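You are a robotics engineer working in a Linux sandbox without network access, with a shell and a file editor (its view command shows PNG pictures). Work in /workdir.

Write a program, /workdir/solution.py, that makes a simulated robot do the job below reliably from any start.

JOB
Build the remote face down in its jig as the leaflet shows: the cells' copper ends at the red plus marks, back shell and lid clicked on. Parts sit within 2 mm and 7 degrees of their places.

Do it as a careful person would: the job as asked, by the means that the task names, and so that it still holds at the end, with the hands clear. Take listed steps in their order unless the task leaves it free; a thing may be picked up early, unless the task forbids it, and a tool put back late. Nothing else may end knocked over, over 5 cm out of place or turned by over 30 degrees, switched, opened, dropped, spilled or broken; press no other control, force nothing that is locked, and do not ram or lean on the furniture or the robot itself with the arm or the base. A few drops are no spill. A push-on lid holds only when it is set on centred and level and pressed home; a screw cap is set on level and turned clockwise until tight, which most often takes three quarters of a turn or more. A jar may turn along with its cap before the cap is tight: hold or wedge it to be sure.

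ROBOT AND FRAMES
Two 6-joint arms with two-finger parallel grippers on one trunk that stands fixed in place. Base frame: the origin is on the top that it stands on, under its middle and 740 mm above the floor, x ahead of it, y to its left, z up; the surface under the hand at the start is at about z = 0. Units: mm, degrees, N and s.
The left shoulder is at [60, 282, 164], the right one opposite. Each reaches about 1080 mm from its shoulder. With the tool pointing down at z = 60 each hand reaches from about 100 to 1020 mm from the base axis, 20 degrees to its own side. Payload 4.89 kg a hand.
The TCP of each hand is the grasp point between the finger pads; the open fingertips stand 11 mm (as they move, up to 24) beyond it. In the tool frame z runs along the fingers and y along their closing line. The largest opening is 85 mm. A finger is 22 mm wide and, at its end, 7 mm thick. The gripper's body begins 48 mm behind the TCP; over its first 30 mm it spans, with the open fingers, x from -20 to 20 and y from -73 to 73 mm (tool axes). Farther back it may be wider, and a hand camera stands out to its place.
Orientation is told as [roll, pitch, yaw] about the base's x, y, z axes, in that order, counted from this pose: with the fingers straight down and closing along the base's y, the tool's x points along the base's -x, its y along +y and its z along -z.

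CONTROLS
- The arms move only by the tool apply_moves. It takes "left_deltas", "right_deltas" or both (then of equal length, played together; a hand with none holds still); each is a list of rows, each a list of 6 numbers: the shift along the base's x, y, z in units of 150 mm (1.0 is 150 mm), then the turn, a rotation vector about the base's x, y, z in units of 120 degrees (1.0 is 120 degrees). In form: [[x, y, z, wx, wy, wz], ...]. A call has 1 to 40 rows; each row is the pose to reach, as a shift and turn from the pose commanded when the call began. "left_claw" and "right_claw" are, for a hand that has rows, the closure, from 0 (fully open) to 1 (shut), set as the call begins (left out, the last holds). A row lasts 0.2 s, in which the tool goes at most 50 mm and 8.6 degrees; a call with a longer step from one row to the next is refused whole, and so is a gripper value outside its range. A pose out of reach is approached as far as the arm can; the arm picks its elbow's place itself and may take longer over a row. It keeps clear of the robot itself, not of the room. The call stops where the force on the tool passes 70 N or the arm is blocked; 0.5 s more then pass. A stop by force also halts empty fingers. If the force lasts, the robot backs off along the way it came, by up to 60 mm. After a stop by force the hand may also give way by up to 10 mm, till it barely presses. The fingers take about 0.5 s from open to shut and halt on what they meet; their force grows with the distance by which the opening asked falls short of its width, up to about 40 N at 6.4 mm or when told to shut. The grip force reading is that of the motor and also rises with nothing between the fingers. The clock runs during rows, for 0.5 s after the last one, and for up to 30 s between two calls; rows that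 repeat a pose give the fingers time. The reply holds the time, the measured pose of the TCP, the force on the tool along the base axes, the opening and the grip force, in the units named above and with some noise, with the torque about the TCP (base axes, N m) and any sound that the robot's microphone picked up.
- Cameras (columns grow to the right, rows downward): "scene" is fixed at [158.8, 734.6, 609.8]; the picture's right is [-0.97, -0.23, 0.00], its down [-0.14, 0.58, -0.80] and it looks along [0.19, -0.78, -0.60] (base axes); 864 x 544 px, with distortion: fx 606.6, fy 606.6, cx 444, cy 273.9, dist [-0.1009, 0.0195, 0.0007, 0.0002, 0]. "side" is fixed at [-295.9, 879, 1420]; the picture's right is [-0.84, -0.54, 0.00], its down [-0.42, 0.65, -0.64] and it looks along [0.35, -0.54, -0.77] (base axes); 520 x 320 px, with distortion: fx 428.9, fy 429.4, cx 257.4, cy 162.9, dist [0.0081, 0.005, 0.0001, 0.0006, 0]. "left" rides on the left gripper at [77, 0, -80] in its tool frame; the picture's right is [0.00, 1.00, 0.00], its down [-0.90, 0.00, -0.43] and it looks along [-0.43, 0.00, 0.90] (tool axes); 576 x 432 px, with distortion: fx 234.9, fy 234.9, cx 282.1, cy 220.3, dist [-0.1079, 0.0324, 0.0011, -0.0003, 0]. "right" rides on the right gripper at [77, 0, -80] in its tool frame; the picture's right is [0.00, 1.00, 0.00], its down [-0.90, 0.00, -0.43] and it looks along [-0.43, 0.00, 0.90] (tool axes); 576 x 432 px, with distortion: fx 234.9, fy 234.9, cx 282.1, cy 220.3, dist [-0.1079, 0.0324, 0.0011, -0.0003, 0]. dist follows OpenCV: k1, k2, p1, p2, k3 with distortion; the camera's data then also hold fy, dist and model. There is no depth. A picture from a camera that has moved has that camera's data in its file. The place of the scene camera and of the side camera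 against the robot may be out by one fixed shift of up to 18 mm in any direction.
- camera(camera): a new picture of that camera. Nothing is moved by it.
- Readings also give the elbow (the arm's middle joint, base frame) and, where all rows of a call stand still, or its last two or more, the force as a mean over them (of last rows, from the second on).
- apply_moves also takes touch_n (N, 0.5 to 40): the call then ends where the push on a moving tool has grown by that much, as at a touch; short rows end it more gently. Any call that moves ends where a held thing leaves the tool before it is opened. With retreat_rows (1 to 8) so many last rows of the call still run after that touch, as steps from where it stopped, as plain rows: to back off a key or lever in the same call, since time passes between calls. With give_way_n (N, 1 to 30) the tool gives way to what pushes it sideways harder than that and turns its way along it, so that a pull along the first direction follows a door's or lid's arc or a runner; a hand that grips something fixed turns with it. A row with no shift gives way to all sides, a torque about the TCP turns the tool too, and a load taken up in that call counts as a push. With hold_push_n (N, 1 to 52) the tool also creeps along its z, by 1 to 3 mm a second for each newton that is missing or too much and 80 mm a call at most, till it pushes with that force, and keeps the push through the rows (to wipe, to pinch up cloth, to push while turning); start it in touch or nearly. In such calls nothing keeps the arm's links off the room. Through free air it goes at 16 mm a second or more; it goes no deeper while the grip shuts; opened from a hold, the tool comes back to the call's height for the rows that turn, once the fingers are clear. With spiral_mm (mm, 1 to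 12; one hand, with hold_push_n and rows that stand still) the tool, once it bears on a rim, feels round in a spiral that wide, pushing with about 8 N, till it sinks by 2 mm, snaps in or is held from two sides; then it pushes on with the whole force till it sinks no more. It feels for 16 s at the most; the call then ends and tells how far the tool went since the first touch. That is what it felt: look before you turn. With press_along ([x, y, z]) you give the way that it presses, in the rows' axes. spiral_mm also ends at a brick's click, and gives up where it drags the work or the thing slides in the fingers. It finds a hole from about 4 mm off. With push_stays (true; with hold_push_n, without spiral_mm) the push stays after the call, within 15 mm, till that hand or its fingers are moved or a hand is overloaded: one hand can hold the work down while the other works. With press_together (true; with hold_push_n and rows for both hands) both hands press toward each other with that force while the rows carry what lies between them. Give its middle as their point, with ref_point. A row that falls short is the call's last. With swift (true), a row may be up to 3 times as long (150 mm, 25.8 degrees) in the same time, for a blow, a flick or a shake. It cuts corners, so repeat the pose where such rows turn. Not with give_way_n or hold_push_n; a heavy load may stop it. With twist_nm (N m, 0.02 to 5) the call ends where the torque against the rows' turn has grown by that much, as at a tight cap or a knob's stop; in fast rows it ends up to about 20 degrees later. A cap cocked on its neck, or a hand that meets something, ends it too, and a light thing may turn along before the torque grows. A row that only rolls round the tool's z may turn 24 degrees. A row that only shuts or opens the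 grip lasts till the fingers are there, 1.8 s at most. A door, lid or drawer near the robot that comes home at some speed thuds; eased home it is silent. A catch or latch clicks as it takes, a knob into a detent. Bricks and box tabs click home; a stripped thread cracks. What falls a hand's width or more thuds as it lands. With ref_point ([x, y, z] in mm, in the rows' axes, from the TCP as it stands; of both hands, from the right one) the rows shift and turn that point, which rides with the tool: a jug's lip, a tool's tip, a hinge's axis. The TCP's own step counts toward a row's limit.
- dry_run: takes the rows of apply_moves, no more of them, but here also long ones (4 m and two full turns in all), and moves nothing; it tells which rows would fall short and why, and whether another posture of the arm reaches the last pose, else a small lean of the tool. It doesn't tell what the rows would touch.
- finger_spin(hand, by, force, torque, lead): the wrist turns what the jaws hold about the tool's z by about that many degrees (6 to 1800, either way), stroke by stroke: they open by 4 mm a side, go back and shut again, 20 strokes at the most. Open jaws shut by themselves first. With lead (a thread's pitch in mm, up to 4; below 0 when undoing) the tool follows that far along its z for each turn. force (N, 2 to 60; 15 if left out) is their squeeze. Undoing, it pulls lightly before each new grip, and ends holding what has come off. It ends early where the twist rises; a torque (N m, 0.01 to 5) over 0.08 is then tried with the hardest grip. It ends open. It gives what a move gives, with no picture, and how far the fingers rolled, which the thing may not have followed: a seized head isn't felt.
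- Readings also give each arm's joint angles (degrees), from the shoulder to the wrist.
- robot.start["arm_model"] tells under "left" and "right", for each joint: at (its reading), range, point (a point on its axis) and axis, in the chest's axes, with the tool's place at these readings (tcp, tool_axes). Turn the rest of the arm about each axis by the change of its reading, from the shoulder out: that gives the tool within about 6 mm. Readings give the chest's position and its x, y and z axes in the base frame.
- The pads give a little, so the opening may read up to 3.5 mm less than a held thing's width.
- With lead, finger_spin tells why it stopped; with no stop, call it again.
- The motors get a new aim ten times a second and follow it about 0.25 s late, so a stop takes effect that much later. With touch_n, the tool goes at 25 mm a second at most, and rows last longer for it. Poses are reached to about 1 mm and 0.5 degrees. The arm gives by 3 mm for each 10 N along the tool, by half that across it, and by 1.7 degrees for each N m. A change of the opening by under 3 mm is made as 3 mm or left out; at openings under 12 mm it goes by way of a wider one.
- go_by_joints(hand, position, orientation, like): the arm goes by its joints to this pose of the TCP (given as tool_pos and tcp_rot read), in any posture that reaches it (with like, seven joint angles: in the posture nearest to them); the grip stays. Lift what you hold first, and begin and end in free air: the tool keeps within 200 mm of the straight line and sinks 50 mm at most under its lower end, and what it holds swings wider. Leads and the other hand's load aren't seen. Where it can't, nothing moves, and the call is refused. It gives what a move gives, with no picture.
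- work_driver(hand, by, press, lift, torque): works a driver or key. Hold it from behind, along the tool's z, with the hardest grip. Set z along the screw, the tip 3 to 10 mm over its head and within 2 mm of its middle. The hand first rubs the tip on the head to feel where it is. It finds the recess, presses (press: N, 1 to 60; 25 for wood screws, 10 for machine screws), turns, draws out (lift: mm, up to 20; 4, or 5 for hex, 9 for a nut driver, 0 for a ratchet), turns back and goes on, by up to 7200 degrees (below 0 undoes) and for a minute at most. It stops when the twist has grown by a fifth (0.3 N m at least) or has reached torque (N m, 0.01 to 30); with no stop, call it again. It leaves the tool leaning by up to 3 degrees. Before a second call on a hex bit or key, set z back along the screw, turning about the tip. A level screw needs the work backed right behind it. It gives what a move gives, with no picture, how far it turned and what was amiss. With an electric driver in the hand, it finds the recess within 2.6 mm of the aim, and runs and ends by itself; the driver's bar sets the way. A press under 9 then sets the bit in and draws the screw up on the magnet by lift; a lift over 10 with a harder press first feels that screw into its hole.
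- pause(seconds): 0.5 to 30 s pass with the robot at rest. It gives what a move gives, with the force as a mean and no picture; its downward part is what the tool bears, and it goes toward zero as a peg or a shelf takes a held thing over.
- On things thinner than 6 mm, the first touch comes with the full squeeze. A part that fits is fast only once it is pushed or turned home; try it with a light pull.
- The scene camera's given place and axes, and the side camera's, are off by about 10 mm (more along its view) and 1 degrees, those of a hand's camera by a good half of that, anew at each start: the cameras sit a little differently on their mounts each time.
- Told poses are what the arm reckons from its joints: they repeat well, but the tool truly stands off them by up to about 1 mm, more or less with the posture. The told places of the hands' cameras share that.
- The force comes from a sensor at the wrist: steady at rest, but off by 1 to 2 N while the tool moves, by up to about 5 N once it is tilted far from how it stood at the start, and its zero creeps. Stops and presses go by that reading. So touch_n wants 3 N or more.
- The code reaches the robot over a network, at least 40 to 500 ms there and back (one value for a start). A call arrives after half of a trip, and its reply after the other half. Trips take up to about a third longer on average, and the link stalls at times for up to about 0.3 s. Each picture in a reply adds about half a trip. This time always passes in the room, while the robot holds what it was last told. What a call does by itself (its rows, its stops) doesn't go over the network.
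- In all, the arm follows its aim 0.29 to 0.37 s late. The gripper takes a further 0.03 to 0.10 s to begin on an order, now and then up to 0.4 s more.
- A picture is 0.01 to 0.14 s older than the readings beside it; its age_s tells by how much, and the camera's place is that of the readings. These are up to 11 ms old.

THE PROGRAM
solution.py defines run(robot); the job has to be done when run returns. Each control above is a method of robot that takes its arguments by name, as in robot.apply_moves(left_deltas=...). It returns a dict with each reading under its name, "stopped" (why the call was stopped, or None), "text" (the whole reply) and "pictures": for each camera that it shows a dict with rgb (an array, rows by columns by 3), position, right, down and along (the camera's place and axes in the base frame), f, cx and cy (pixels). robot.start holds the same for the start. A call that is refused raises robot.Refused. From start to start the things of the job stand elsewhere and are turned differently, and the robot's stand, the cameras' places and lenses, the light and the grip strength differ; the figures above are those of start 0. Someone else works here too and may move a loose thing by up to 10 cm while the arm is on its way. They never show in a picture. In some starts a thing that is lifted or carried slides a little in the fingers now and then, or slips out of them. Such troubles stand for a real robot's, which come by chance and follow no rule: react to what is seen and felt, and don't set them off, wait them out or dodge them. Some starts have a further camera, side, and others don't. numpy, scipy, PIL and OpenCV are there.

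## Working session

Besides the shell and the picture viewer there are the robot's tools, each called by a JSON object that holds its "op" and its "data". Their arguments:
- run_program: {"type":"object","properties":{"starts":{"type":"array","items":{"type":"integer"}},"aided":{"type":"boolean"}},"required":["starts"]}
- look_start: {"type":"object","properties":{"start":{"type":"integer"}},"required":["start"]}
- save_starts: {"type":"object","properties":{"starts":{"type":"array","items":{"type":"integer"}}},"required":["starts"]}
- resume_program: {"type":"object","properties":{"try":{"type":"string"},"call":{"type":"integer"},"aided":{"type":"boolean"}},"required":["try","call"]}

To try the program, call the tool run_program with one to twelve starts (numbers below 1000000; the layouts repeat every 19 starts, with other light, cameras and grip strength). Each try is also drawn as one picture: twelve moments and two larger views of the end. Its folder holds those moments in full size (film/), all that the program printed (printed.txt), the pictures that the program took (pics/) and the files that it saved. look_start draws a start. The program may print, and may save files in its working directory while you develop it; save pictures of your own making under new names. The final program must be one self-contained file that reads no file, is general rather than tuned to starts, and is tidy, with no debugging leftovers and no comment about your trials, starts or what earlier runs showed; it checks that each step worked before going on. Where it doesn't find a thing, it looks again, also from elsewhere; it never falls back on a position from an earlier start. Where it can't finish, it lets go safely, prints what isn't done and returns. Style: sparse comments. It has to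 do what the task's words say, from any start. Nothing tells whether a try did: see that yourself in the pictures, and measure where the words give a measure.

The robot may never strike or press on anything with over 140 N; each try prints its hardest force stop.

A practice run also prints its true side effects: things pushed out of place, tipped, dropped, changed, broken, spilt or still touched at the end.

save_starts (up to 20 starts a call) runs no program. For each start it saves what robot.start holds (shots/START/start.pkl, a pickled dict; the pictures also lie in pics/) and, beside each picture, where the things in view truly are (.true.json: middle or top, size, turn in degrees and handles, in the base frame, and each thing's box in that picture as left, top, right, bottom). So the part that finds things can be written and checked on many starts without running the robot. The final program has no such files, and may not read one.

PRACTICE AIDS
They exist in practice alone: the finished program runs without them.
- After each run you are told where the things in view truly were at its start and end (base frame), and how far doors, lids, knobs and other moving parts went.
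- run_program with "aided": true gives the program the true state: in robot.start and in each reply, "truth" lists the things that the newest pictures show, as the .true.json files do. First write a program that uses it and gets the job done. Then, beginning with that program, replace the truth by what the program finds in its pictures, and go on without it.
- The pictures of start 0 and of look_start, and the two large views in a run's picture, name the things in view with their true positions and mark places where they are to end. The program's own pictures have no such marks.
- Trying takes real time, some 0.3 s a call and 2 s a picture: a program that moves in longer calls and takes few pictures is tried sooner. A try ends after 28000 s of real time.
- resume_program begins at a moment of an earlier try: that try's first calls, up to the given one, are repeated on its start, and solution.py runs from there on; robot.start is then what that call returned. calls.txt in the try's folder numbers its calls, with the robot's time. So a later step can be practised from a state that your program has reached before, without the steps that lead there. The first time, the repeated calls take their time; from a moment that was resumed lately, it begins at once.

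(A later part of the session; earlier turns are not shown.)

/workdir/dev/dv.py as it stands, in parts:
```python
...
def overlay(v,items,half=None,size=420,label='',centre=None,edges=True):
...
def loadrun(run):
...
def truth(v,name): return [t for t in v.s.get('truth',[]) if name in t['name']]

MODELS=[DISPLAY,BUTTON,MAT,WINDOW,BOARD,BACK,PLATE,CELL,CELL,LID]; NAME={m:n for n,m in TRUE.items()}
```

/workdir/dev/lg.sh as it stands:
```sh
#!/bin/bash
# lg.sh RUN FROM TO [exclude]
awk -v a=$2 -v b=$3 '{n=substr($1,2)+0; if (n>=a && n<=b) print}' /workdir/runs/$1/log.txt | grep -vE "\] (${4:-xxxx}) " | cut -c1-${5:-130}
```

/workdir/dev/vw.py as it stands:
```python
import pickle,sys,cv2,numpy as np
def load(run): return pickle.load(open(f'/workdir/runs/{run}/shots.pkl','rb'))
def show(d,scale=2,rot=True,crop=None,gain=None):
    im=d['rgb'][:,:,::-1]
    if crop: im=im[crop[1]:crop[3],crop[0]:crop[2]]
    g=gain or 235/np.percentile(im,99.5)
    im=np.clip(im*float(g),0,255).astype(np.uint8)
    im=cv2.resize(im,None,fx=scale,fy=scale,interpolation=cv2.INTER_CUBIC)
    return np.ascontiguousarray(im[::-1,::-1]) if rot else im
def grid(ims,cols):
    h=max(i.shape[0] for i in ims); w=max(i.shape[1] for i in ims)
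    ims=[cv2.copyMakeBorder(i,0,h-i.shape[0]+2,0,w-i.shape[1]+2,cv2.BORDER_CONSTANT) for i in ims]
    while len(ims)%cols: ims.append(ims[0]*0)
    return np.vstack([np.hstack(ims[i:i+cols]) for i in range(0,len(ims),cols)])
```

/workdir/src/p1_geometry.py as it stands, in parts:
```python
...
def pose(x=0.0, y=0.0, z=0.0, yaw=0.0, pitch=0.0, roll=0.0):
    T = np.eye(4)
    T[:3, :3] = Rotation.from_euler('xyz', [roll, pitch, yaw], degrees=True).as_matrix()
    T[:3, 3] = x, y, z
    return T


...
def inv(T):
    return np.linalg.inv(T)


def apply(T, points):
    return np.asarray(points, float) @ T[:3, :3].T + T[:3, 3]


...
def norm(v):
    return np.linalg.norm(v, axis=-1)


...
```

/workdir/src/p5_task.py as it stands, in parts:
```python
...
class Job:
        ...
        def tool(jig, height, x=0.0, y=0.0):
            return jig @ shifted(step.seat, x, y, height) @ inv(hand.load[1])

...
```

```bash
cd /workdir && dev/lg.sh 020_start34 249 305 "seen|joint|jig" | cut -c1-130; dev/lg.sh 020_start36 114 136 "seen|joint|jig" | cut -c1-170
```

```text
[249]   true trouble [296.0, -158.0, 2.0] -2.00 90
[252] chose left 4.60 0.00 False
[255]   true aside [296.0, -158.0, 2.0] -2.00 90
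[255] part <300.7 -155.0 2.3 r-79.3 p89.9 y122.5> 1
[256] chose left 22.00 0.00 True
[258]   true hover [296.0, -158.0, 2.0] -2.00 90
[258] part <300.7 -154.9 2.2 r-5.2 p89.9 y-163.6> 2
[261] grip [ 0.09  0.94 -0.06  0.1   0.3  -0.01] 22.00 20.5 [ 0.5 -1.1  5.2]
[263] held [-0.51  0.9   0.04  0.02  1.49  0.14] 0.80 22.00
[265]   true offered [361.0, -5.0, 144.0] -90.00 135
[265] held [ 0.09  0.07  0.25  0.04 -0.55  0.71] 0.82 22.00
[268]   true taking [361.0, -5.0, 144.0] -90.00 135
[270]   true taking [361.0, -5.0, 144.0] -90.00 135
[270] offered [ 0.66 -1.44  2.14  0.23  0.58 -0.31] 0.57
[273] grip [ 0.09  0.07 -0.85 -0.43 -0.13 -0.21] 0.00 44.6 [-0.2 -2.7 -0.2]
[273] TROUBLE the fingers did not get it
[274]   true trouble [361.0, -5.0, 144.0] -90.00 135
[280]   true offered [361.0, -4.0, 143.0] -90.00 135
[280] held [ 0.24  0.12  0.41  0.07 -1.01  0.54] 0.84 22.00
[283]   true taking [361.0, -4.0, 143.0] -90.00 135
[285]   true taking [361.0, -4.0, 143.0] -90.00 135
[285] offered [ 0.2  -1.69  1.99  0.09 -0.08  0.49] 0.49
[288] grip [-0.02  0.07 -0.95 -0.   -0.16  0.  ] 0.00 44.7 [ 0.1 -2.8  0.8]
[288] TROUBLE the fingers did not get it
[289]   true trouble [361.0, -4.0, 142.0] -90.00 135
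[295]   true offered [360.0, -4.0, 143.0] -90.00 137
[295] held [ 0.19  0.08  0.34  0.09 -0.74  0.24] 0.84 22.00
[298]   true taking [360.0, -4.0, 143.0] -90.00 136
[300]   true taking [360.0, -4.0, 143.0] -90.00 136
[300] offered [ 0.   -1.77  2.04 -0.36  0.05  0.2 ] 0.55
[303] grip [-0.16  0.75 -0.39 -0.02  0.12 -0.15] 0.00 45.1 [ 0.1 -3.4  1.4]
[303] TROUBLE the fingers did not get it
[304]   true trouble [360.0, -4.0, 142.0] -90.00 132
[114]   true trouble [266.0, 240.0, 27.0] -96.00 0
[117] chose left 28 0.00 False
[120]   true aside [266.0, 240.0, 27.0] -96.00 0
[120] part <267.9 238.2 23.7 r-2.1 p8.2 y85.0> 1
[121] chose left 28 0.00 False
[123]   true hover [266.0, 240.0, 27.0] -96.00 0
[123] part <266.4 239.5 27.0 r0.6 p1.3 y83.6> 2
[126] grip [-0.42  0.52 -0.75  0.2  -0.1   0.19] 28.00 20.5 [-0.6  0.   0.4]
[128] held [-0.4   0.52  0.1   0.04  1.07 -0.09] 0.74 28.00
[130] held [ 0.29 -0.04  0.14 -0.03 -0.83  0.03] 0.69 28.00
[132] down 0.25 [-0.33  0.17  0.93 -0.19  0.11  0.15] [-0.8  0.   0.6]
[132] down 0.25 [-0.33  0.17  0.93 -0.19  0.11  0.15] [-0.8  0.   0.6]
[133] STOP stopped in row 1 (left hand): the force on the tool passed its limit at 70 N (the readings are from after the stop); th
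[133] KEY stops so far 1, the hardest at 70 N
[134] KEY stops so far 1, the hardest at 70 N
[135] KEY stops so far 1, the hardest at 70 N
[136] KEY stops so far 1, the hardest at 70 N
```

```bash
cd /workdir/dev && cat > t37.py <<'E'
"""show shots of a run: RUN CALL,CALL,... [half] ; overlay of load or place"""
from dv import *
import warnings; warnings.simplefilter('ignore')
ims=[]; half=int(os.environ.get('H',70))
for arg in sys.argv[1:]:
    run,calls=arg.split(':'); V,D=loadrun(run if '_' in run else '020_start'+run); calls=list(map(int,calls.split(',')))
    for v in V:
        if v.s['call'] not in calls: continue
        M=MODELS[min(v.step,9)]; tr=truth(v,NAME[M])
        if v.s['load'] is not None and v.tag!='trouble': T=v.tool@v.s['load']
        elif tr: t=min(tr,key=lambda t:norm(np.array(t['centre'])-v.tool[:3,3])); T=pose(*t['centre'])@pose(*-M.middle)
        else: T=v.tool@pose(z=25)
        ims.append(overlay(v,[(M,T)],half,int(os.environ.get('S',380)),f'{run} {v.s["call"]} {v.tag}',edges=v.s['load'] is not None and 'E' in os.environ))
    del V,D
cv2.imwrite('../tmp/a.png',grid(ims,int(os.environ.get('C',3))))
E
H=45 python t37.py 34:258,263,265,268,270,274
```

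```text
(no output)
```

View /workdir/tmp/a.png

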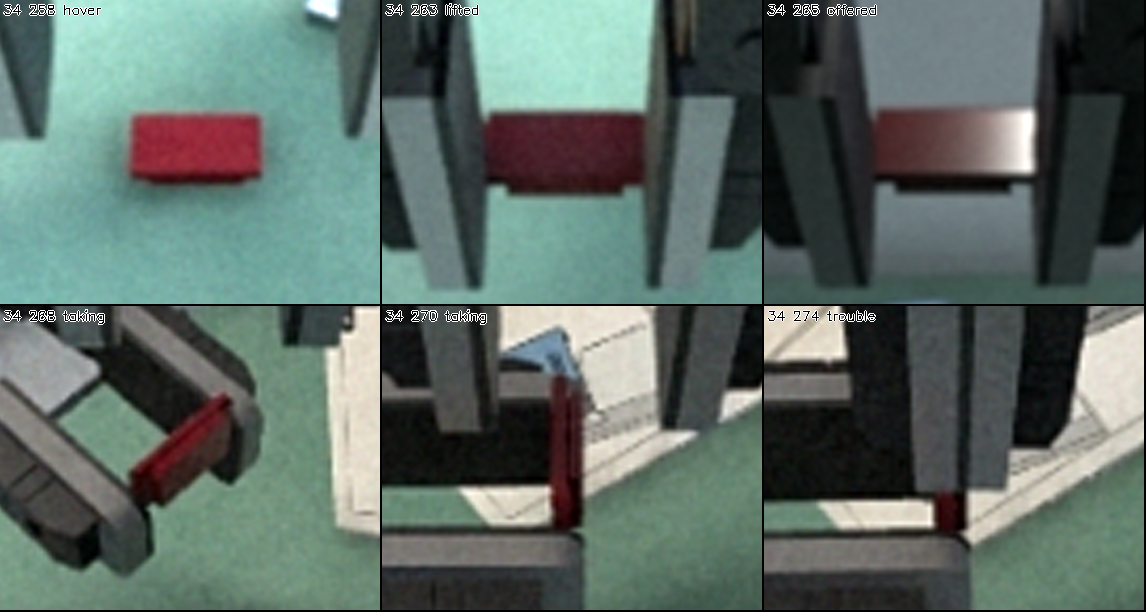

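```bash
cd /workdir/dev && cat > t38.py <<'E'
from dv import *
import warnings; warnings.simplefilter('ignore')
for run in sys.argv[1:]:
    V,D=loadrun(run); last=None; n=0
    for v in V:
        if v.step not in (3,6): continue
        M=MODELS[v.step]; tr=truth(v,NAME[M])
        if not tr: continue
        c=np.array(tr[0]['centre'])
        if v.tag=='offered':
            T=v.tool@v.s['load']; last=T; n+=1
            if n<3: print(run,v.s['call'],v.hand.name,'true-est in part',apply(inv(T),c)-M.middle,'true in tool',apply(inv(v.tool),c), 'jig diff',(D['jig']['left']-D['jig']['right'])[:3,3])
        if v.tag=='taking' and n<3: print('   taker',apply(inv(v.tool),c))
        if v.tag=='trouble' and last is not None and n<3: print('   trouble',apply(inv(v.tool),c))
    del V,D
E
python t38.py 020_start34 020_start29 020_start30 020_start32 020_start36; grep -h -A1 "\] offered" ../runs/020_start{29,30,32,36}/log.txt | cut -c1-110
```

```text
020_start34 265 left true-est in part [ 0.03  1.44 -0.27] true in tool [-12.11   1.4   22.45] jig diff [-1.12  0.24 -0.8 ]
   taker [ 0.24  1.16 66.4 ]
   taker [-0.42  0.71 42.51]
   trouble [-1.59  0.95 29.64]
020_start34 280 left true-est in part [-0.38  0.74 -0.03] true in tool [-12.49   0.59  22.18] jig diff [-1.12  0.24 -0.8 ]
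   taker [ 0.16  1.11 66.11]
   taker [ 0.77  0.94 42.91]
   trouble [-0.9   0.45 30.03]
020_start29 291 left true-est in part [ 0.17  0.13 -0.31] true in tool [-12.77  -0.24  22.21] jig diff [0.3  0.23 0.17]
   taker [-0.82  0.72 64.38]
   taker [ 0.23  0.48 41.61]
   trouble [-5.77  9.06 70.53]
020_start30 231 left true-est in part [-0.18  0.45  0.4 ] true in tool [-12.8   -0.14  22.42] jig diff [0.61 0.7  0.03]
   taker [-0.6   0.85 64.51]
   taker [-0.82 -0.34 40.72]
   trouble [ 17.28 -46.83 166.54]
020_start30 258 left true-est in part [-0.47  0.4  -0.5 ] true in tool [-12.37  -0.85  22.42] jig diff [0.61 0.7  0.03]
   taker [ 0.08  0.46 65.43]
   taker [-0.21  0.61 41.67]
   trouble [-11.48  -7.98  74.45]
020_start32 217 right true-est in part [-0.7   0.2  -1.02] true in tool [-11.56   0.19  21.69] jig diff [-0.25  0.07 -0.03]
   taker [-0.97 -0.42 65.86]
   taker [ 0.28 -0.76 41.95]
020_start36 216 left true-est in part [-0.77  0.1  -1.32] true in tool [-11.35   0.    21.76] jig diff [ 0.15 -0.69  0.35]
   taker [-0.66 -0.19 64.87]
   taker [-0.37  0.96 42.23]
   trouble [64.4  -0.74 88.07]
020_start36 380 right true-est in part [-0.25 -0.16 -2.33] true in tool [-9.8   0.52 22.61] jig diff [ 0.15 -0.69  0.35]
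   taker [ 1.11  1.03 64.63]
   taker [ 0.75  0.78 40.65]
[296] offered [ 1.08 -0.35 -1.06 -0.19 -3.51  0.06] 0.70
[299] grip [ 0.22 -0.28 -0.67  0.09  0.03 -0.17] 4.30 40.8 [ 0.7 -0.5  1.1]
--
[236] offered [ 1.33 -0.87 -1.77  0.05 -2.74  0.18] 0.70
[238] STOP stopped in row 4 (left hand): the held thing left the tool; the commanded pose is now the measured 
--
[263] offered [ 0.77 -0.46 -0.98 -0.74  0.24  0.16] 0.79
[266] grip [-0.29 -0.38 -0.56  0.14 -0.09 -0.23] 4.50 37.9 [-0.2 -1.5  0.4]
--
[415] offered [ 0.16  0.41 -0.35 -1.03 -5.92  0.76] 0.70
[418] grip [-0.17  0.14  0.17  0.2  -0.29  0.08] 3.20 35.9 [-2.9  1.2  2.1]
--
[222] offered [-0.5  -0.41 -1.28 -1.38 -0.11 -0.46] 0.78
[225] grip [-0.1   0.07  0.24  0.08  0.21  0.  ] 4.30 36.6 [-2.4  1.1  2.8]
--
[221] offered [-0.91  0.65 -1.64  0.79  0.63  0.07] 0.72
[222] KEY stops so far 1, the hardest at 70 N
--
[385] offered [ 0.21 -1.13  0.41  0.14 -1.57  0.63] 0.72
[386] KEY stops so far 1, the hardest at 70 N
```

```bash
cd /workdir; ls; wc -l src/*; cat build.sh; ls dev runs
```

```text
__pycache__
build.sh
dev
pics
runs
shots
solution.py
src
start0
tmp
  130 src/p1_geometry.py
  219 src/p2_models.py
  395 src/p3_vision.py
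  291 src/p4_motion.py
  599 src/p5_task.py
 1634 total
#!/bin/bash
# usage: build.sh [dev file]
cd /workdir; cat src/p[1-5]_*.py $1 > solution.py; python -m py_compile solution.py
dev:
XL.pkl
aid.py
ba.py
back.pkl
dv.py
e1.py
e2.py
e3.py
e4.py
e5.py
geo0.py
jig.pkl
jig2.pkl
ld.py
lg.sh
lib0.py
m_back.py
m_jig.py
mock.py
mon.sh
res.py
sh.py
sub.py
sv.py
t1.py
t10.py
t11.py
t12.py
t13.py
t14.py
t15.py
t16.py
t17.py
t18.py
t19.py
t2.py
t20.py
t21.py
t22.py
t23.py
t24.py
t25.py
t26.py
t27.py
t28.py
t29.py
t3.py
t30.py
t31.py
t32.py
t33.py
t34.py
t35.py
t36.py
t37.py
t38.py
t4.py
t5.py
t6.py
t7.py
t8.py
t9.py
tr.sh
vw.py
x1.py
x2.py
x3.py
x4.py
x5.py
x6.py

runs:
002_start10
003_start0
004_start0
005_start0
006_start0
007_start0
008_start12
008_start18
008_start3
008_start9
009_start0
009_start7
010_start0
011_start0
011_start10
011_start13
011_start7
012_start7
013_start12
013_start9
014_start0
014_start1
014_start12
014_start14
014_start16
014_start18
014_start2
014_start3
014_start4
014_start5
014_start8
014_start9
015_start12
015_start14
015_start16
015_start2
015_start8
015_start9
017_start19
017_start20
017_start22
017_start23
017_start24
017_start25
017_start26
017_start29
018_start0
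019_start0
020_start22
020_start28
020_start29
020_start30
020_start31
020_start32
020_start34
020_start36
```

```bash
cd /workdir; cat src/p1*.py src/p2*.py
```

```text
"""Builds the remote in its jig with two arms, guided by the hand cameras and by touch.

Lengths are in mm and angles in degrees. Poses are 4x4 matrices.
"""
import contextlib
import functools
import itertools

import cv2
import numpy as np
from scipy import ndimage
from scipy.spatial.transform import Rotation


# ---------------------------------------------------------------- geometry

def pose(x=0.0, y=0.0, z=0.0, yaw=0.0, pitch=0.0, roll=0.0):
    T = np.eye(4)
    T[:3, :3] = Rotation.from_euler('xyz', [roll, pitch, yaw], degrees=True).as_matrix()
    T[:3, 3] = x, y, z
    return T


def twist(v):
    """Poses from shifts and rotation vectors, (..., 6)."""
    v = np.asarray(v, float)
    T = np.zeros(v.shape[:-1] + (4, 4))
    T[..., :3, :3] = Rotation.from_rotvec(v[..., 3:], degrees=True).as_matrix()
    T[..., :3, 3] = v[..., :3]
    T[..., 3, 3] = 1
    return T


def untwist(T):
    return np.r_[T[:3, 3], Rotation.from_matrix(T[:3, :3]).as_rotvec(degrees=True)]


def inv(T):
    return np.linalg.inv(T)


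def apply(T, points):
    return np.asarray(points, float) @ T[:3, :3].T + T[:3, 3]


def carry(poses, points):
    """The points at each of many poses."""
    return points @ poses[:, :3, :3].transpose(0, 2, 1) + poses[:, None, :3, 3]


def shifted(T, x=0.0, y=0.0, z=0.0):
    return pose(x, y, z) @ T


def wrap(angle):
    return (angle + 180.0) % 360.0 - 180.0


def norm(v):
    return np.linalg.norm(v, axis=-1)


def first(items):
    return items[0]


def yaw_of(T):
    return np.degrees(np.arctan2(T[1, 0] - T[0, 1], T[0, 0] + T[1, 1]))


def tilt_of(T):
    return np.degrees(np.arccos(np.clip(T[2, 2], -1, 1)))


def turn_between(A, B):
    return norm(untwist(inv(A) @ B)[3:])


def levelled(T):
    return pose(*T[:3, 3], yaw_of(T))


DOWN = pose(pitch=180)
CAMERA_LEAN = 25.5
NOMINAL_MOUNT = pose(77, 0, -80, pitch=-CAMERA_LEAN) @ pose(yaw=90)
PAD_HALF, PAD_THICK = 11.0, 6.6
FULL_OPENING = 85.2


def tip_reach(opening):
    """How far the fingertips stand beyond the TCP."""
    return np.interp(opening, [0, 12.5, 17.2, 25.2, 38.5, 51.2, 60, 68.5, 77, 85.2],
                     [24.0, 24.5, 24.55, 24.25, 23.15, 21.15, 19.25, 17.05, 14.3, 11.1])


def mirrored(boxes, xs=(1,), ys=(1, -1)):
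    return [sorted((b[0] * i, b[1] * i)) + sorted((b[2] * j, b[3] * j)) + list(b[4:])
            for b in boxes for i in xs for j in ys]


def gripper_boxes(opening):
    """The gripper in its tool frame, as boxes (x0, x1, y0, y1, z0, z1)."""
    y, tip = opening / 2, tip_reach(opening)
    return np.array(mirrored([[-PAD_HALF, PAD_HALF, y, y + PAD_THICK, tip - 38, tip],
                              [-8, 8, y, y + 13.5, tip - 38, tip - 4.5],
                              [-19.5, 19.5, y + 1, y + 17, tip - 50, tip - 33],
                              [-15, 15, y + 1, y + 35, tip - 58, tip - 36],
                              [-20, 20, min(y, 12), 74, -70, tip - 52],
                              [-38, 38, 0, 45, -150, -52]]))


def blocked(points, eye, boxes, shrink=0.2):
    """Which points the boxes hide from the eye."""
    if not len(boxes):
        return np.zeros(len(points), bool)
    ray = (eye - points)[:, None] + 1e-9
    a = (boxes[:, 0::2] + shrink - points[:, None]) / ray
    b = (boxes[:, 1::2] - shrink - points[:, None]) / ray
    near, far = np.minimum(a, b).max(2), np.maximum(a, b).min(2)
    return ((far > np.maximum(near, 0)) & (near < 1)).any(1)


def distance_to(points, boxes):
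    """Signed distance from each point to the nearest box."""
    d = np.maximum(boxes[:, 0::2] - points[:, None], points[:, None] - boxes[:, 1::2])
    return (norm(np.maximum(d, 0)) + np.minimum(d.max(2), 0)).min(1)


class Stuck(Exception):
    """A step could not be done this time."""


# ---------------------------------------------------------------- models of the parts
# A part's x axis points to the remote's infrared end, its z axis up as it lies in the jig.

def line(a, b, gap=0.0, radius=0.0):
    """Edge samples: point, direction, facing normal, and the radius of a round outline."""
    a, b = np.array(a, float), np.array(b, float)
    length = norm(b - a)
    n = int(np.clip((length - 2 * gap) / 1.3, 1, 36))
    t = gap + (np.arange(n) + 0.5) / n * (length - 2 * gap)
    return [np.r_[a + s * (b - a) / length, (b - a) / length, 0, 0, 0, radius] for s in t]


def rectangle(x, y, z, half_x, half_y, gap=0.6):
    corners = [(x + i * half_x, y + j * half_y, z) for i, j in ((1, 1), (-1, 1), (-1, -1), (1, -1))]
    return [e for k in range(4) for e in line(corners[k - 1], corners[k], gap)]


def uprights(xs, half_y, z0, z1):
    return [e for x in xs for y in (-half_y, half_y) for e in line((x, y, z0), (x, y, z1), 0.8)]


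def compass(n):
    angles = np.arange(n) * 2 * np.pi / n
    return np.c_[np.cos(angles), np.sin(angles)]


def circle(x, y, z, radius, n=8):
    return [np.r_[x + radius * c, y + radius * s, z, -s, c, 0, 0, 0, 0, 0] for c, s in compass(n)]


def hoop(x, radius):
    return [np.r_[x, radius * c, radius * s, 0, -s, c, 0, c, s, 0] for c, s in compass(24)]


def both_sides(edges, xs=(1,)):
    return [e * np.r_[[i, j, 1] * 3, 1] for e in edges for i in xs for j in (1, -1)]


def plus_mark(x, y, z):
    arm = both_sides(line((1.2, 0.6, 0), (2.9, 0.6, 0)) + line((0.6, 1.2, 0), (0.6, 2.9, 0)), (1, -1))
    return [e + np.r_[x, y, z, np.zeros(7)] for e in arm * 3]


def patch(x0, x1, y0, y1, z, nx=3, ny=3):
    return [(x, y, z) for x in np.linspace(x0, x1, nx) for y in np.linspace(y0, y1, ny)]


def ring(half_x, half_y, z):
    return patch(-half_x, half_x, -half_y, half_y, z, 6, 2) + patch(-half_x, half_x, -half_y, half_y, z, 2, 6)


def outline(colour, half_x, half_y, height, margin):
    """Probes that expect the colour just inside a box's outline and not just outside it."""
    return [(colour, 1, ring(half_x - margin, half_y - margin, height)),
            (colour, -1, ring(half_x + margin, half_y + margin, height), ring(half_x + margin, half_y + margin, 0))]


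def flat_outline(colour, half_y, height):
    """The same for a thin part that lies on its face."""
    inside, outside = ([(0, y, x + height / 2) for x, y, _ in ring(height / 2 + m, half_y + m, 0)] for m in (-2, 3.5))
    return [(colour, 1, inside), (colour, -1, outside), ('ground', -0.5, inside), ('ground', 0.5, outside)]


def end_outline(colour, half_x, half_y, height):
    """The same for a thin part that stands on its end."""
    inside = [(-half_x / 2, y, x + height / 2) for x, y, _ in patch(2 - height / 2, height / 2 - 2, 2 - half_y, half_y - 2, 0, 3, 5)]
    outside = [[(x, y, z + height / 2) for x, z, _ in ring(half_x + 2.5, height / 2 + 2.5, 0)] for y in (half_y, -half_y)]
    return [(colour, 1, inside), (colour, -0.7, *outside), ('ground', -0.5, inside),
            ('ground', 0.4, [(0, y, x + height / 2) for x, y, _ in ring(height / 2 + 3.5, half_y + 3.5, 0)])]


class Model:
    """Edges for exact fits, boxes for hiding and collisions, colour probes for searches.

    A probe is (colour, weight, points[, points]); of paired points the poorer match counts.
    Thin parts also have probes for when they have fallen over, listed by the axis that then stands upright.
    Searches start from the rests (on the table or a stand) and from the perches (on the work).
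    The doubt is taken off the score of a part that other things easily resemble.
    """

    def __init__(self, name, edges, boxes, probes=(), rests=(pose(),), perches=(), fallen=(), symmetric=False, doubt=0.0):
        self.name, self.rests, self.perches, self.doubt = name, list(rests), list(perches), doubt
        self.edges = np.array(edges, float).reshape(-1, 10)
        self.boxes = np.array(boxes, float).reshape(-1, 6)
        self.probes = {axis: [(p[0], p[1], np.array(p[2:], float)) for p in group] for axis, group in [(2, probes), *enumerate(fallen)]}
        self.low, self.high = self.boxes[:, 0::2].min(0), self.boxes[:, 1::2].max(0)
        self.middle = (self.low + self.high) / 2
        self.bounds = np.c_[self.low - 3, self.high + 3].reshape(1, 6)
        self.corners = np.array(list(itertools.product(*zip(self.low, self.high))))
        self.symmetries = [pose(), pose(yaw=180)][:1 + symmetric]

    def posture(self, T):
        return max(self.probes, key=lambda axis: abs(T[2, axis]))

    def lies_flat(self, T):
        return self.posture(T) == 0

    def half_turned(self, T, axis):
        return T @ pose(*self.middle, **{axis: 180}) @ pose(*-self.middle)


KEYS = [((i - 1.5) * 12.5, (j - 1) * 12.5) for i in range(4) for j in range(3)]

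JIG = Model(
    'front shell',
    both_sides(line((61, 32.75, 13), (84, 32.75, 13), 0.6) + line((84, 13.7, 13), (84, 32.75, 13), 0.6)
               + line((61, 25.6, 13), (61, 32.75, 13), 0.6) + line((77, 13.7, 13), (84, 13.7, 13), 0.6)
               + line((84, 13.7, 4.6), (84, 32.75, 4.6), 0.6) + line((61, 25.6, 4.6), (61, 32.75, 4.6), 0.6)
               + uprights((61, 84), 32.75, 4.6, 13), (1, -1))
    + rectangle(0, 0, 4.6, 104.5, 34.2, 2)
    + [e for x, y in KEYS for e in rectangle(x - 31.2, y, 11, 3.5, 5, 2)]
    + rectangle(9, 0, 11, 4.8, 11.3, 2) + rectangle(45, 0, 11, 15.4, 14.4, 2),
    [[-104.5, 104.5, -34.2, 34.2, 0, 4.6], [-76.4, 76.4, -25.2, 25.2, 9, 11]]
    + mirrored([[61, 84, 25.3, 32.75, 4.6, 13], [76.8, 84, 13.7, 32.75, 4.6, 13]], (1, -1))
    + mirrored([[-76.4, 76.4, 23.2, 25.2, 9, 16], [74.5, 76.4, 8.3, 25.2, 9, 16], [-76.4, -74.5, -1, 25.2, 9, 16],
                [24.7, 65.3, 17.3, 19.3, 9, 14], [24.7, 26.7, -1, 19.3, 9, 14], [63.3, 65.3, -1, 19.3, 9, 14],
                [69.3, 71.3, 5, 13.4, 9, 16], [18, 23, 10.5, 15.5, 9, 16.1], [-65.5, -60.5, 9.5, 14.5, 9, 16.1]])
    + [[19.3, 21.7, -14.2, -11.8, 16, 20], [-64.2, -61.8, 10.8, 13.2, 16, 20]],
    [('navy', 2, [(i * x, j * y, 13) for i in (1, -1) for j in (1, -1)
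                  for x, y in ((64, 29), (70, 29), (76, 29), (81, 29), (80.5, 22), (80.5, 16.5))]),
     ('navy', -1, [(i * x, j * y, 13) for i in (1, -1) for j in (1, -1) for x, y in ((54, 29), (92, 22), (70, 19), (81, 5))]),
     ('neutral', 1, patch(-100, 100, -8, 8, 8, 9, 2))])

DISPLAY = Model(
    'display', rectangle(0, 0, 4.3, 18, 17) + rectangle(0, 0, 0, 18, 17) + rectangle(-15.25, 0, 4.8, 1.75, 14),
    [[-18, 18, -17, 17, 0, 4.3]],
    [('pink', 1, patch(-15.2, -15.2, -12.5, 12.5, 4.6, 1, 8)), ('neutral', 1, patch(-10, 15.5, -14.5, 14.5, 4.3, 4, 4)),
     ('neutral', -0.5, ring(20.5, 19.5, 4.3), ring(20.5, 19.5, 0))], [pose(z=17), pose()])

MAT = Model(
    'key mat',
    rectangle(0, 0, 3.3, 25, 19, 3) + rectangle(0, 0, 0, 25, 19, 3) + [e for x, y in KEYS for e in circle(x, y, 3.5, 1.75)],
    [[-25, 25, -19, 19, 0, 3.3], [-22, 22, -17, 17, -3, 0]],
    outline('neutral', 25, 19, 3.3, 2.5)
    + [('spot', 1, [(x, y, 3.4) for x, y in KEYS]), ('spot', -1, patch(-12.5, 12.5, -6.25, 6.25, 3.3, 3, 2))],
    [pose(z=20), pose(z=3)], symmetric=True)

BUTTON = Model(
    'power button', rectangle(0, 0, 4, 6.5, 14, 2) + rectangle(0, 0, 0, 6.5, 14, 2) + circle(0, 0, 4.2, 1.75, 12),
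    [[-6.4, 6.4, -13.8, 13.8, 0, 4], [-4.5, 4.5, -11, 11, -4, 0]],
    outline('orange', 6.4, 13.8, 4, 2) + [('spot', 0.3, [(0, 0, 4.1)])], [pose(z=21), pose(z=4)], symmetric=True)

WINDOW_PROFILE = [(-2.3, 0), (-2.3, 11), (0.1, 11), (0.1, 8), (1.9, 8), (2.3, 3), (2.3, 0)]
WINDOW = Model(
    'red window',
    both_sides([e for z in (0, 11.5) for a, b in zip(WINDOW_PROFILE, WINDOW_PROFILE[1:]) for e in line((*a, z), (*b, z), 0.2)])
    + uprights((-2.3, 0.1), 11, 0, 11.5) + uprights((1.9,), 8, 0, 11.5),
    [[-2.3, 0.1, -11, 11, 0, 11.5], [-1, 1.9, -8, 8, 0, 11.5], [-1, 2.3, -3, 3, 0, 11.5]],
    [('red', 1, patch(-1.2, 1.2, -7, 7, 11.5, 2, 4) + patch(-1.1, -1.1, -10, 10, 11.5, 1, 2) + patch(0, 0, -7, 7, 5, 1, 4)),
     ('red', -0.7, ring(4.8, 13.5, 11.5), ring(4.8, 13.5, 0)),
     ('ground', -0.5, patch(-1.2, 1.2, -7, 7, 11.5, 2, 4)), ('ground', 0.4, patch(-5, 5, -14, 14, 11.5, 2, 2))],
    [pose(), pose(z=8), pose(z=2.3, pitch=90), pose(z=2.3, pitch=-90), pose(z=11, roll=90)],
    [pose(z=13), pose(z=17, pitch=90), pose(z=17, pitch=-90)], [flat_outline('red', 11, 11.5), end_outline('red', 2.3, 11, 11.5)])

BOARD = Model(
    'circuit board',
    rectangle(0, 0, 1.6, 67, 20, 2) + rectangle(0, 0, 0, 67, 20, 2) + both_sides(rectangle(-15, 9.5, 1.8, 3.25, 3.25) * 2)
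    + circle(21.5, -13, 1.6, 1.8) + circle(-62, 12, 1.6, 1.8) + circle(3, 0, 9.6, 6, 24) + rectangle(38.5, 0, 3, 5.8, 5.8),
    [[-67, 67, -20, 20, 0, 1.6], [-2, 8, -5, 5, 1, 9.6], [32.7, 44.3, -5.8, 5.8, 1, 3]],
    outline('green', 67, 20, 1.6, 3)
    + [('green', -0.5, patch(-15, -15, -9.5, 9.5, 1.8, 1, 2) + patch(36, 41, -3, 3, 3, 2, 2) + [(3, 0, 9.6)]),
       ('green', 0.5, patch(15, 15, -12, 12, 1.6, 1, 2) + patch(-41, -36, -3, 3, 1.6, 2, 2))], [pose(z=17), pose(z=2)])

BACK = Model(
    'back shell',
    both_sides(line((-15.8, 25.2, 17.5), (76.4, 25.2, 17.5), 1) + line((-76.4, 25.2, 8.3), (-16, 25.2, 8.3), 1)
               + line((-76.4, 25.2, 0), (76.4, 25.2, 0), 1) + line((76.4, 0, 17.5), (76.4, 25.2, 17.5), 0.6)
               + line((-15.8, 0, 17.5), (-15.8, 25.2, 17.5), 0.6) + line((-76.4, 0, 8.3), (-76.4, 25.2, 8.3), 0.6)
               + line((-76.4, 0, 0), (-76.4, 25.2, 0), 0.6) + line((76.4, 8.3, 0), (76.4, 25.2, 0), 0.6))
    + uprights((76.4,), 25.2, 0, 17.5) + uprights((-76.4,), 25.2, 0, 8.3)
    + plus_mark(-36, 9.5, 5.1) + plus_mark(-52, -9.5, 5.1),
    [[-15.8, 76.4, -25.2, 25.2, 0, 17.5], [-76.4, 0, -25.2, 25.2, 0, 5], [-76.4, -74.4, -25.2, 25.2, 0, 8.3],
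     [-21.5, -15, -23, 23, 0, 14.7], [-72, -64.3, -17, 17, 0, 10.7], [-70, 70, -23, 23, -4, 0]]
    + mirrored([[-76.4, 0, 23.2, 25.2, 0, 8.3]]
               + [[x - 2.2, x + 2.2, y - 1, y + 1, 0, 10] for x in (-58, -30) for y in (2.9, 16.1)]),
    [('neutral', 1, patch(-12, 73, -22, 22, 17.5, 7, 3) + patch(-73, -26, -21, 21, 7, 4, 2)),
     ('neutral', -1, ring(80.4, 29.2, 17.5), ring(80.4, 29.2, 0)),
     ('spot', 0.4, [(-36, 9.5, 5), (-52, -9.5, 5)]), ('spot', -0.4, patch(0, 66, -15, 15, 17.5, 6, 2))],
    [pose(z=12), pose(z=4)], [pose(z=21)])

PLATE_TOP = patch(0, 0, -13, 13, 10.5, 1, 10)
PAST_PLATE = patch(0, 0, -19, 19, 10.5, 1, 2) + patch(0, 0, -23, 23, 10.5, 1, 2)
PLATE = Model(
    'contact plate', rectangle(0, 0, 10.5, 1.0, 14.7) + rectangle(0, 0, 0, 1.5, 15),
    [[-1.5, 1.5, -15, 15, 0, 10.5]],
    [('sheen', 0.7, PLATE_TOP), ('spot', 0.4, PLATE_TOP), ('brown', -0.8, PLATE_TOP), ('red', -1, PLATE_TOP), ('navy', -1, PLATE_TOP),
     ('ground', 0.6, patch(-6, -6, -12, 12, 10.5, 1, 5) + PAST_PLATE, patch(6, 6, -12, 12, 10.5, 1, 5) + PAST_PLATE),
     ('sheen', -0.5, PAST_PLATE), ('spot', -0.4, PAST_PLATE), ('spot', -0.6, ring(7, 20, 10.5), ring(7, 20, 0))],
    [pose(), pose(z=8), pose(z=1.5, pitch=90)], [pose(z=22), pose(z=27, pitch=90), pose(z=35, pitch=90)],
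    [flat_outline('neutral', 15, 10.5)], symmetric=True, doubt=0.15)

CELL = Model(
    'cell', line((-22, 0, 0), (21, 0, 0), 1, 5.1) + line((-22, 0, 0), (21, 0, 0), 1, -5.1)
    + [e for x in (-21.5, 12.0, 21.0) for e in hoop(x, 5.1)],
    [[-22.1, 22.1, -3.6, 3.6, -3.6, 3.6], [-22.1, 22.1, -5.1, 5.1, -0.1, 0.1], [-22.1, 22.1, -0.1, 0.1, -5.1, 5.1]],
    [('copper', 1, patch(15, 19, -2.5, 2.5, 1, 3, 3)), ('neutral', 0.6, patch(-18, 8, -3, 3, 1, 7, 2)),
     ('dark', 0.6, patch(-18, 8, -3.5, 3.5, 0, 7, 2)), ('dark', -0.6, patch(-18, 8, -9, 9, 0, 7, 2)),
     ('copper', -0.4, patch(15, 19, -9, 9, 0, 2, 2) + [(27, 0, 0)])], [pose(z=19), pose(z=5.1)], [pose(z=30)])

LID = Model(
    'battery lid',
    rectangle(0, 0, 9.2, 30, 25.1, 1) + both_sides(line((-30, 25.1, 0), (30, 25.1, 0), 1) + line((-30, 0, 0), (-30, 25.1, 0), 1))
    + uprights((-30, 30), 25.1, 0, 9.2) + [e for x in (17.4, 20, 22.6) for e in line((x, -9, 9.2), (x, 9, 9.2), 1)],
    [[-30, 30, -25.1, 25.1, 0, 9.2], [-25, 25, -23, 23, -3.8, 0]],
    outline('blue', 30, 25.1, 9.2, 2.5), [pose(z=3.8)], [pose(z=16), pose(z=29)])

SHEET = [(x, -96 + 0.51 * z, z) for x in np.linspace(-203, 203, 11) for z in (8, 20)]
BEFORE_SHEET = patch(-203, 203, -104, -104, 0, 11, 1) + patch(-218, 218, -100, -92, 0, 2, 3)
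LEAFLET = Model(
    'leaflet', [], [[-210, 210, -97 + 0.51 * z, 97, z, z + 15] for z in range(0, 265, 15)],
    [('paper', 1, SHEET), ('table', -1, SHEET), ('table', 1, BEFORE_SHEET), ('paper', -1, BEFORE_SHEET)])


def finger_model(opening):
    y, tip = opening / 2, tip_reach(opening)
    edges = line((-PAD_HALF, y, tip - 34), (-PAD_HALF, y, tip - 4)) + line((-7, y, tip), (7, y, tip)) * 2
    return Model('fingers', both_sides(edges), gripper_boxes(opening)[:2])
```

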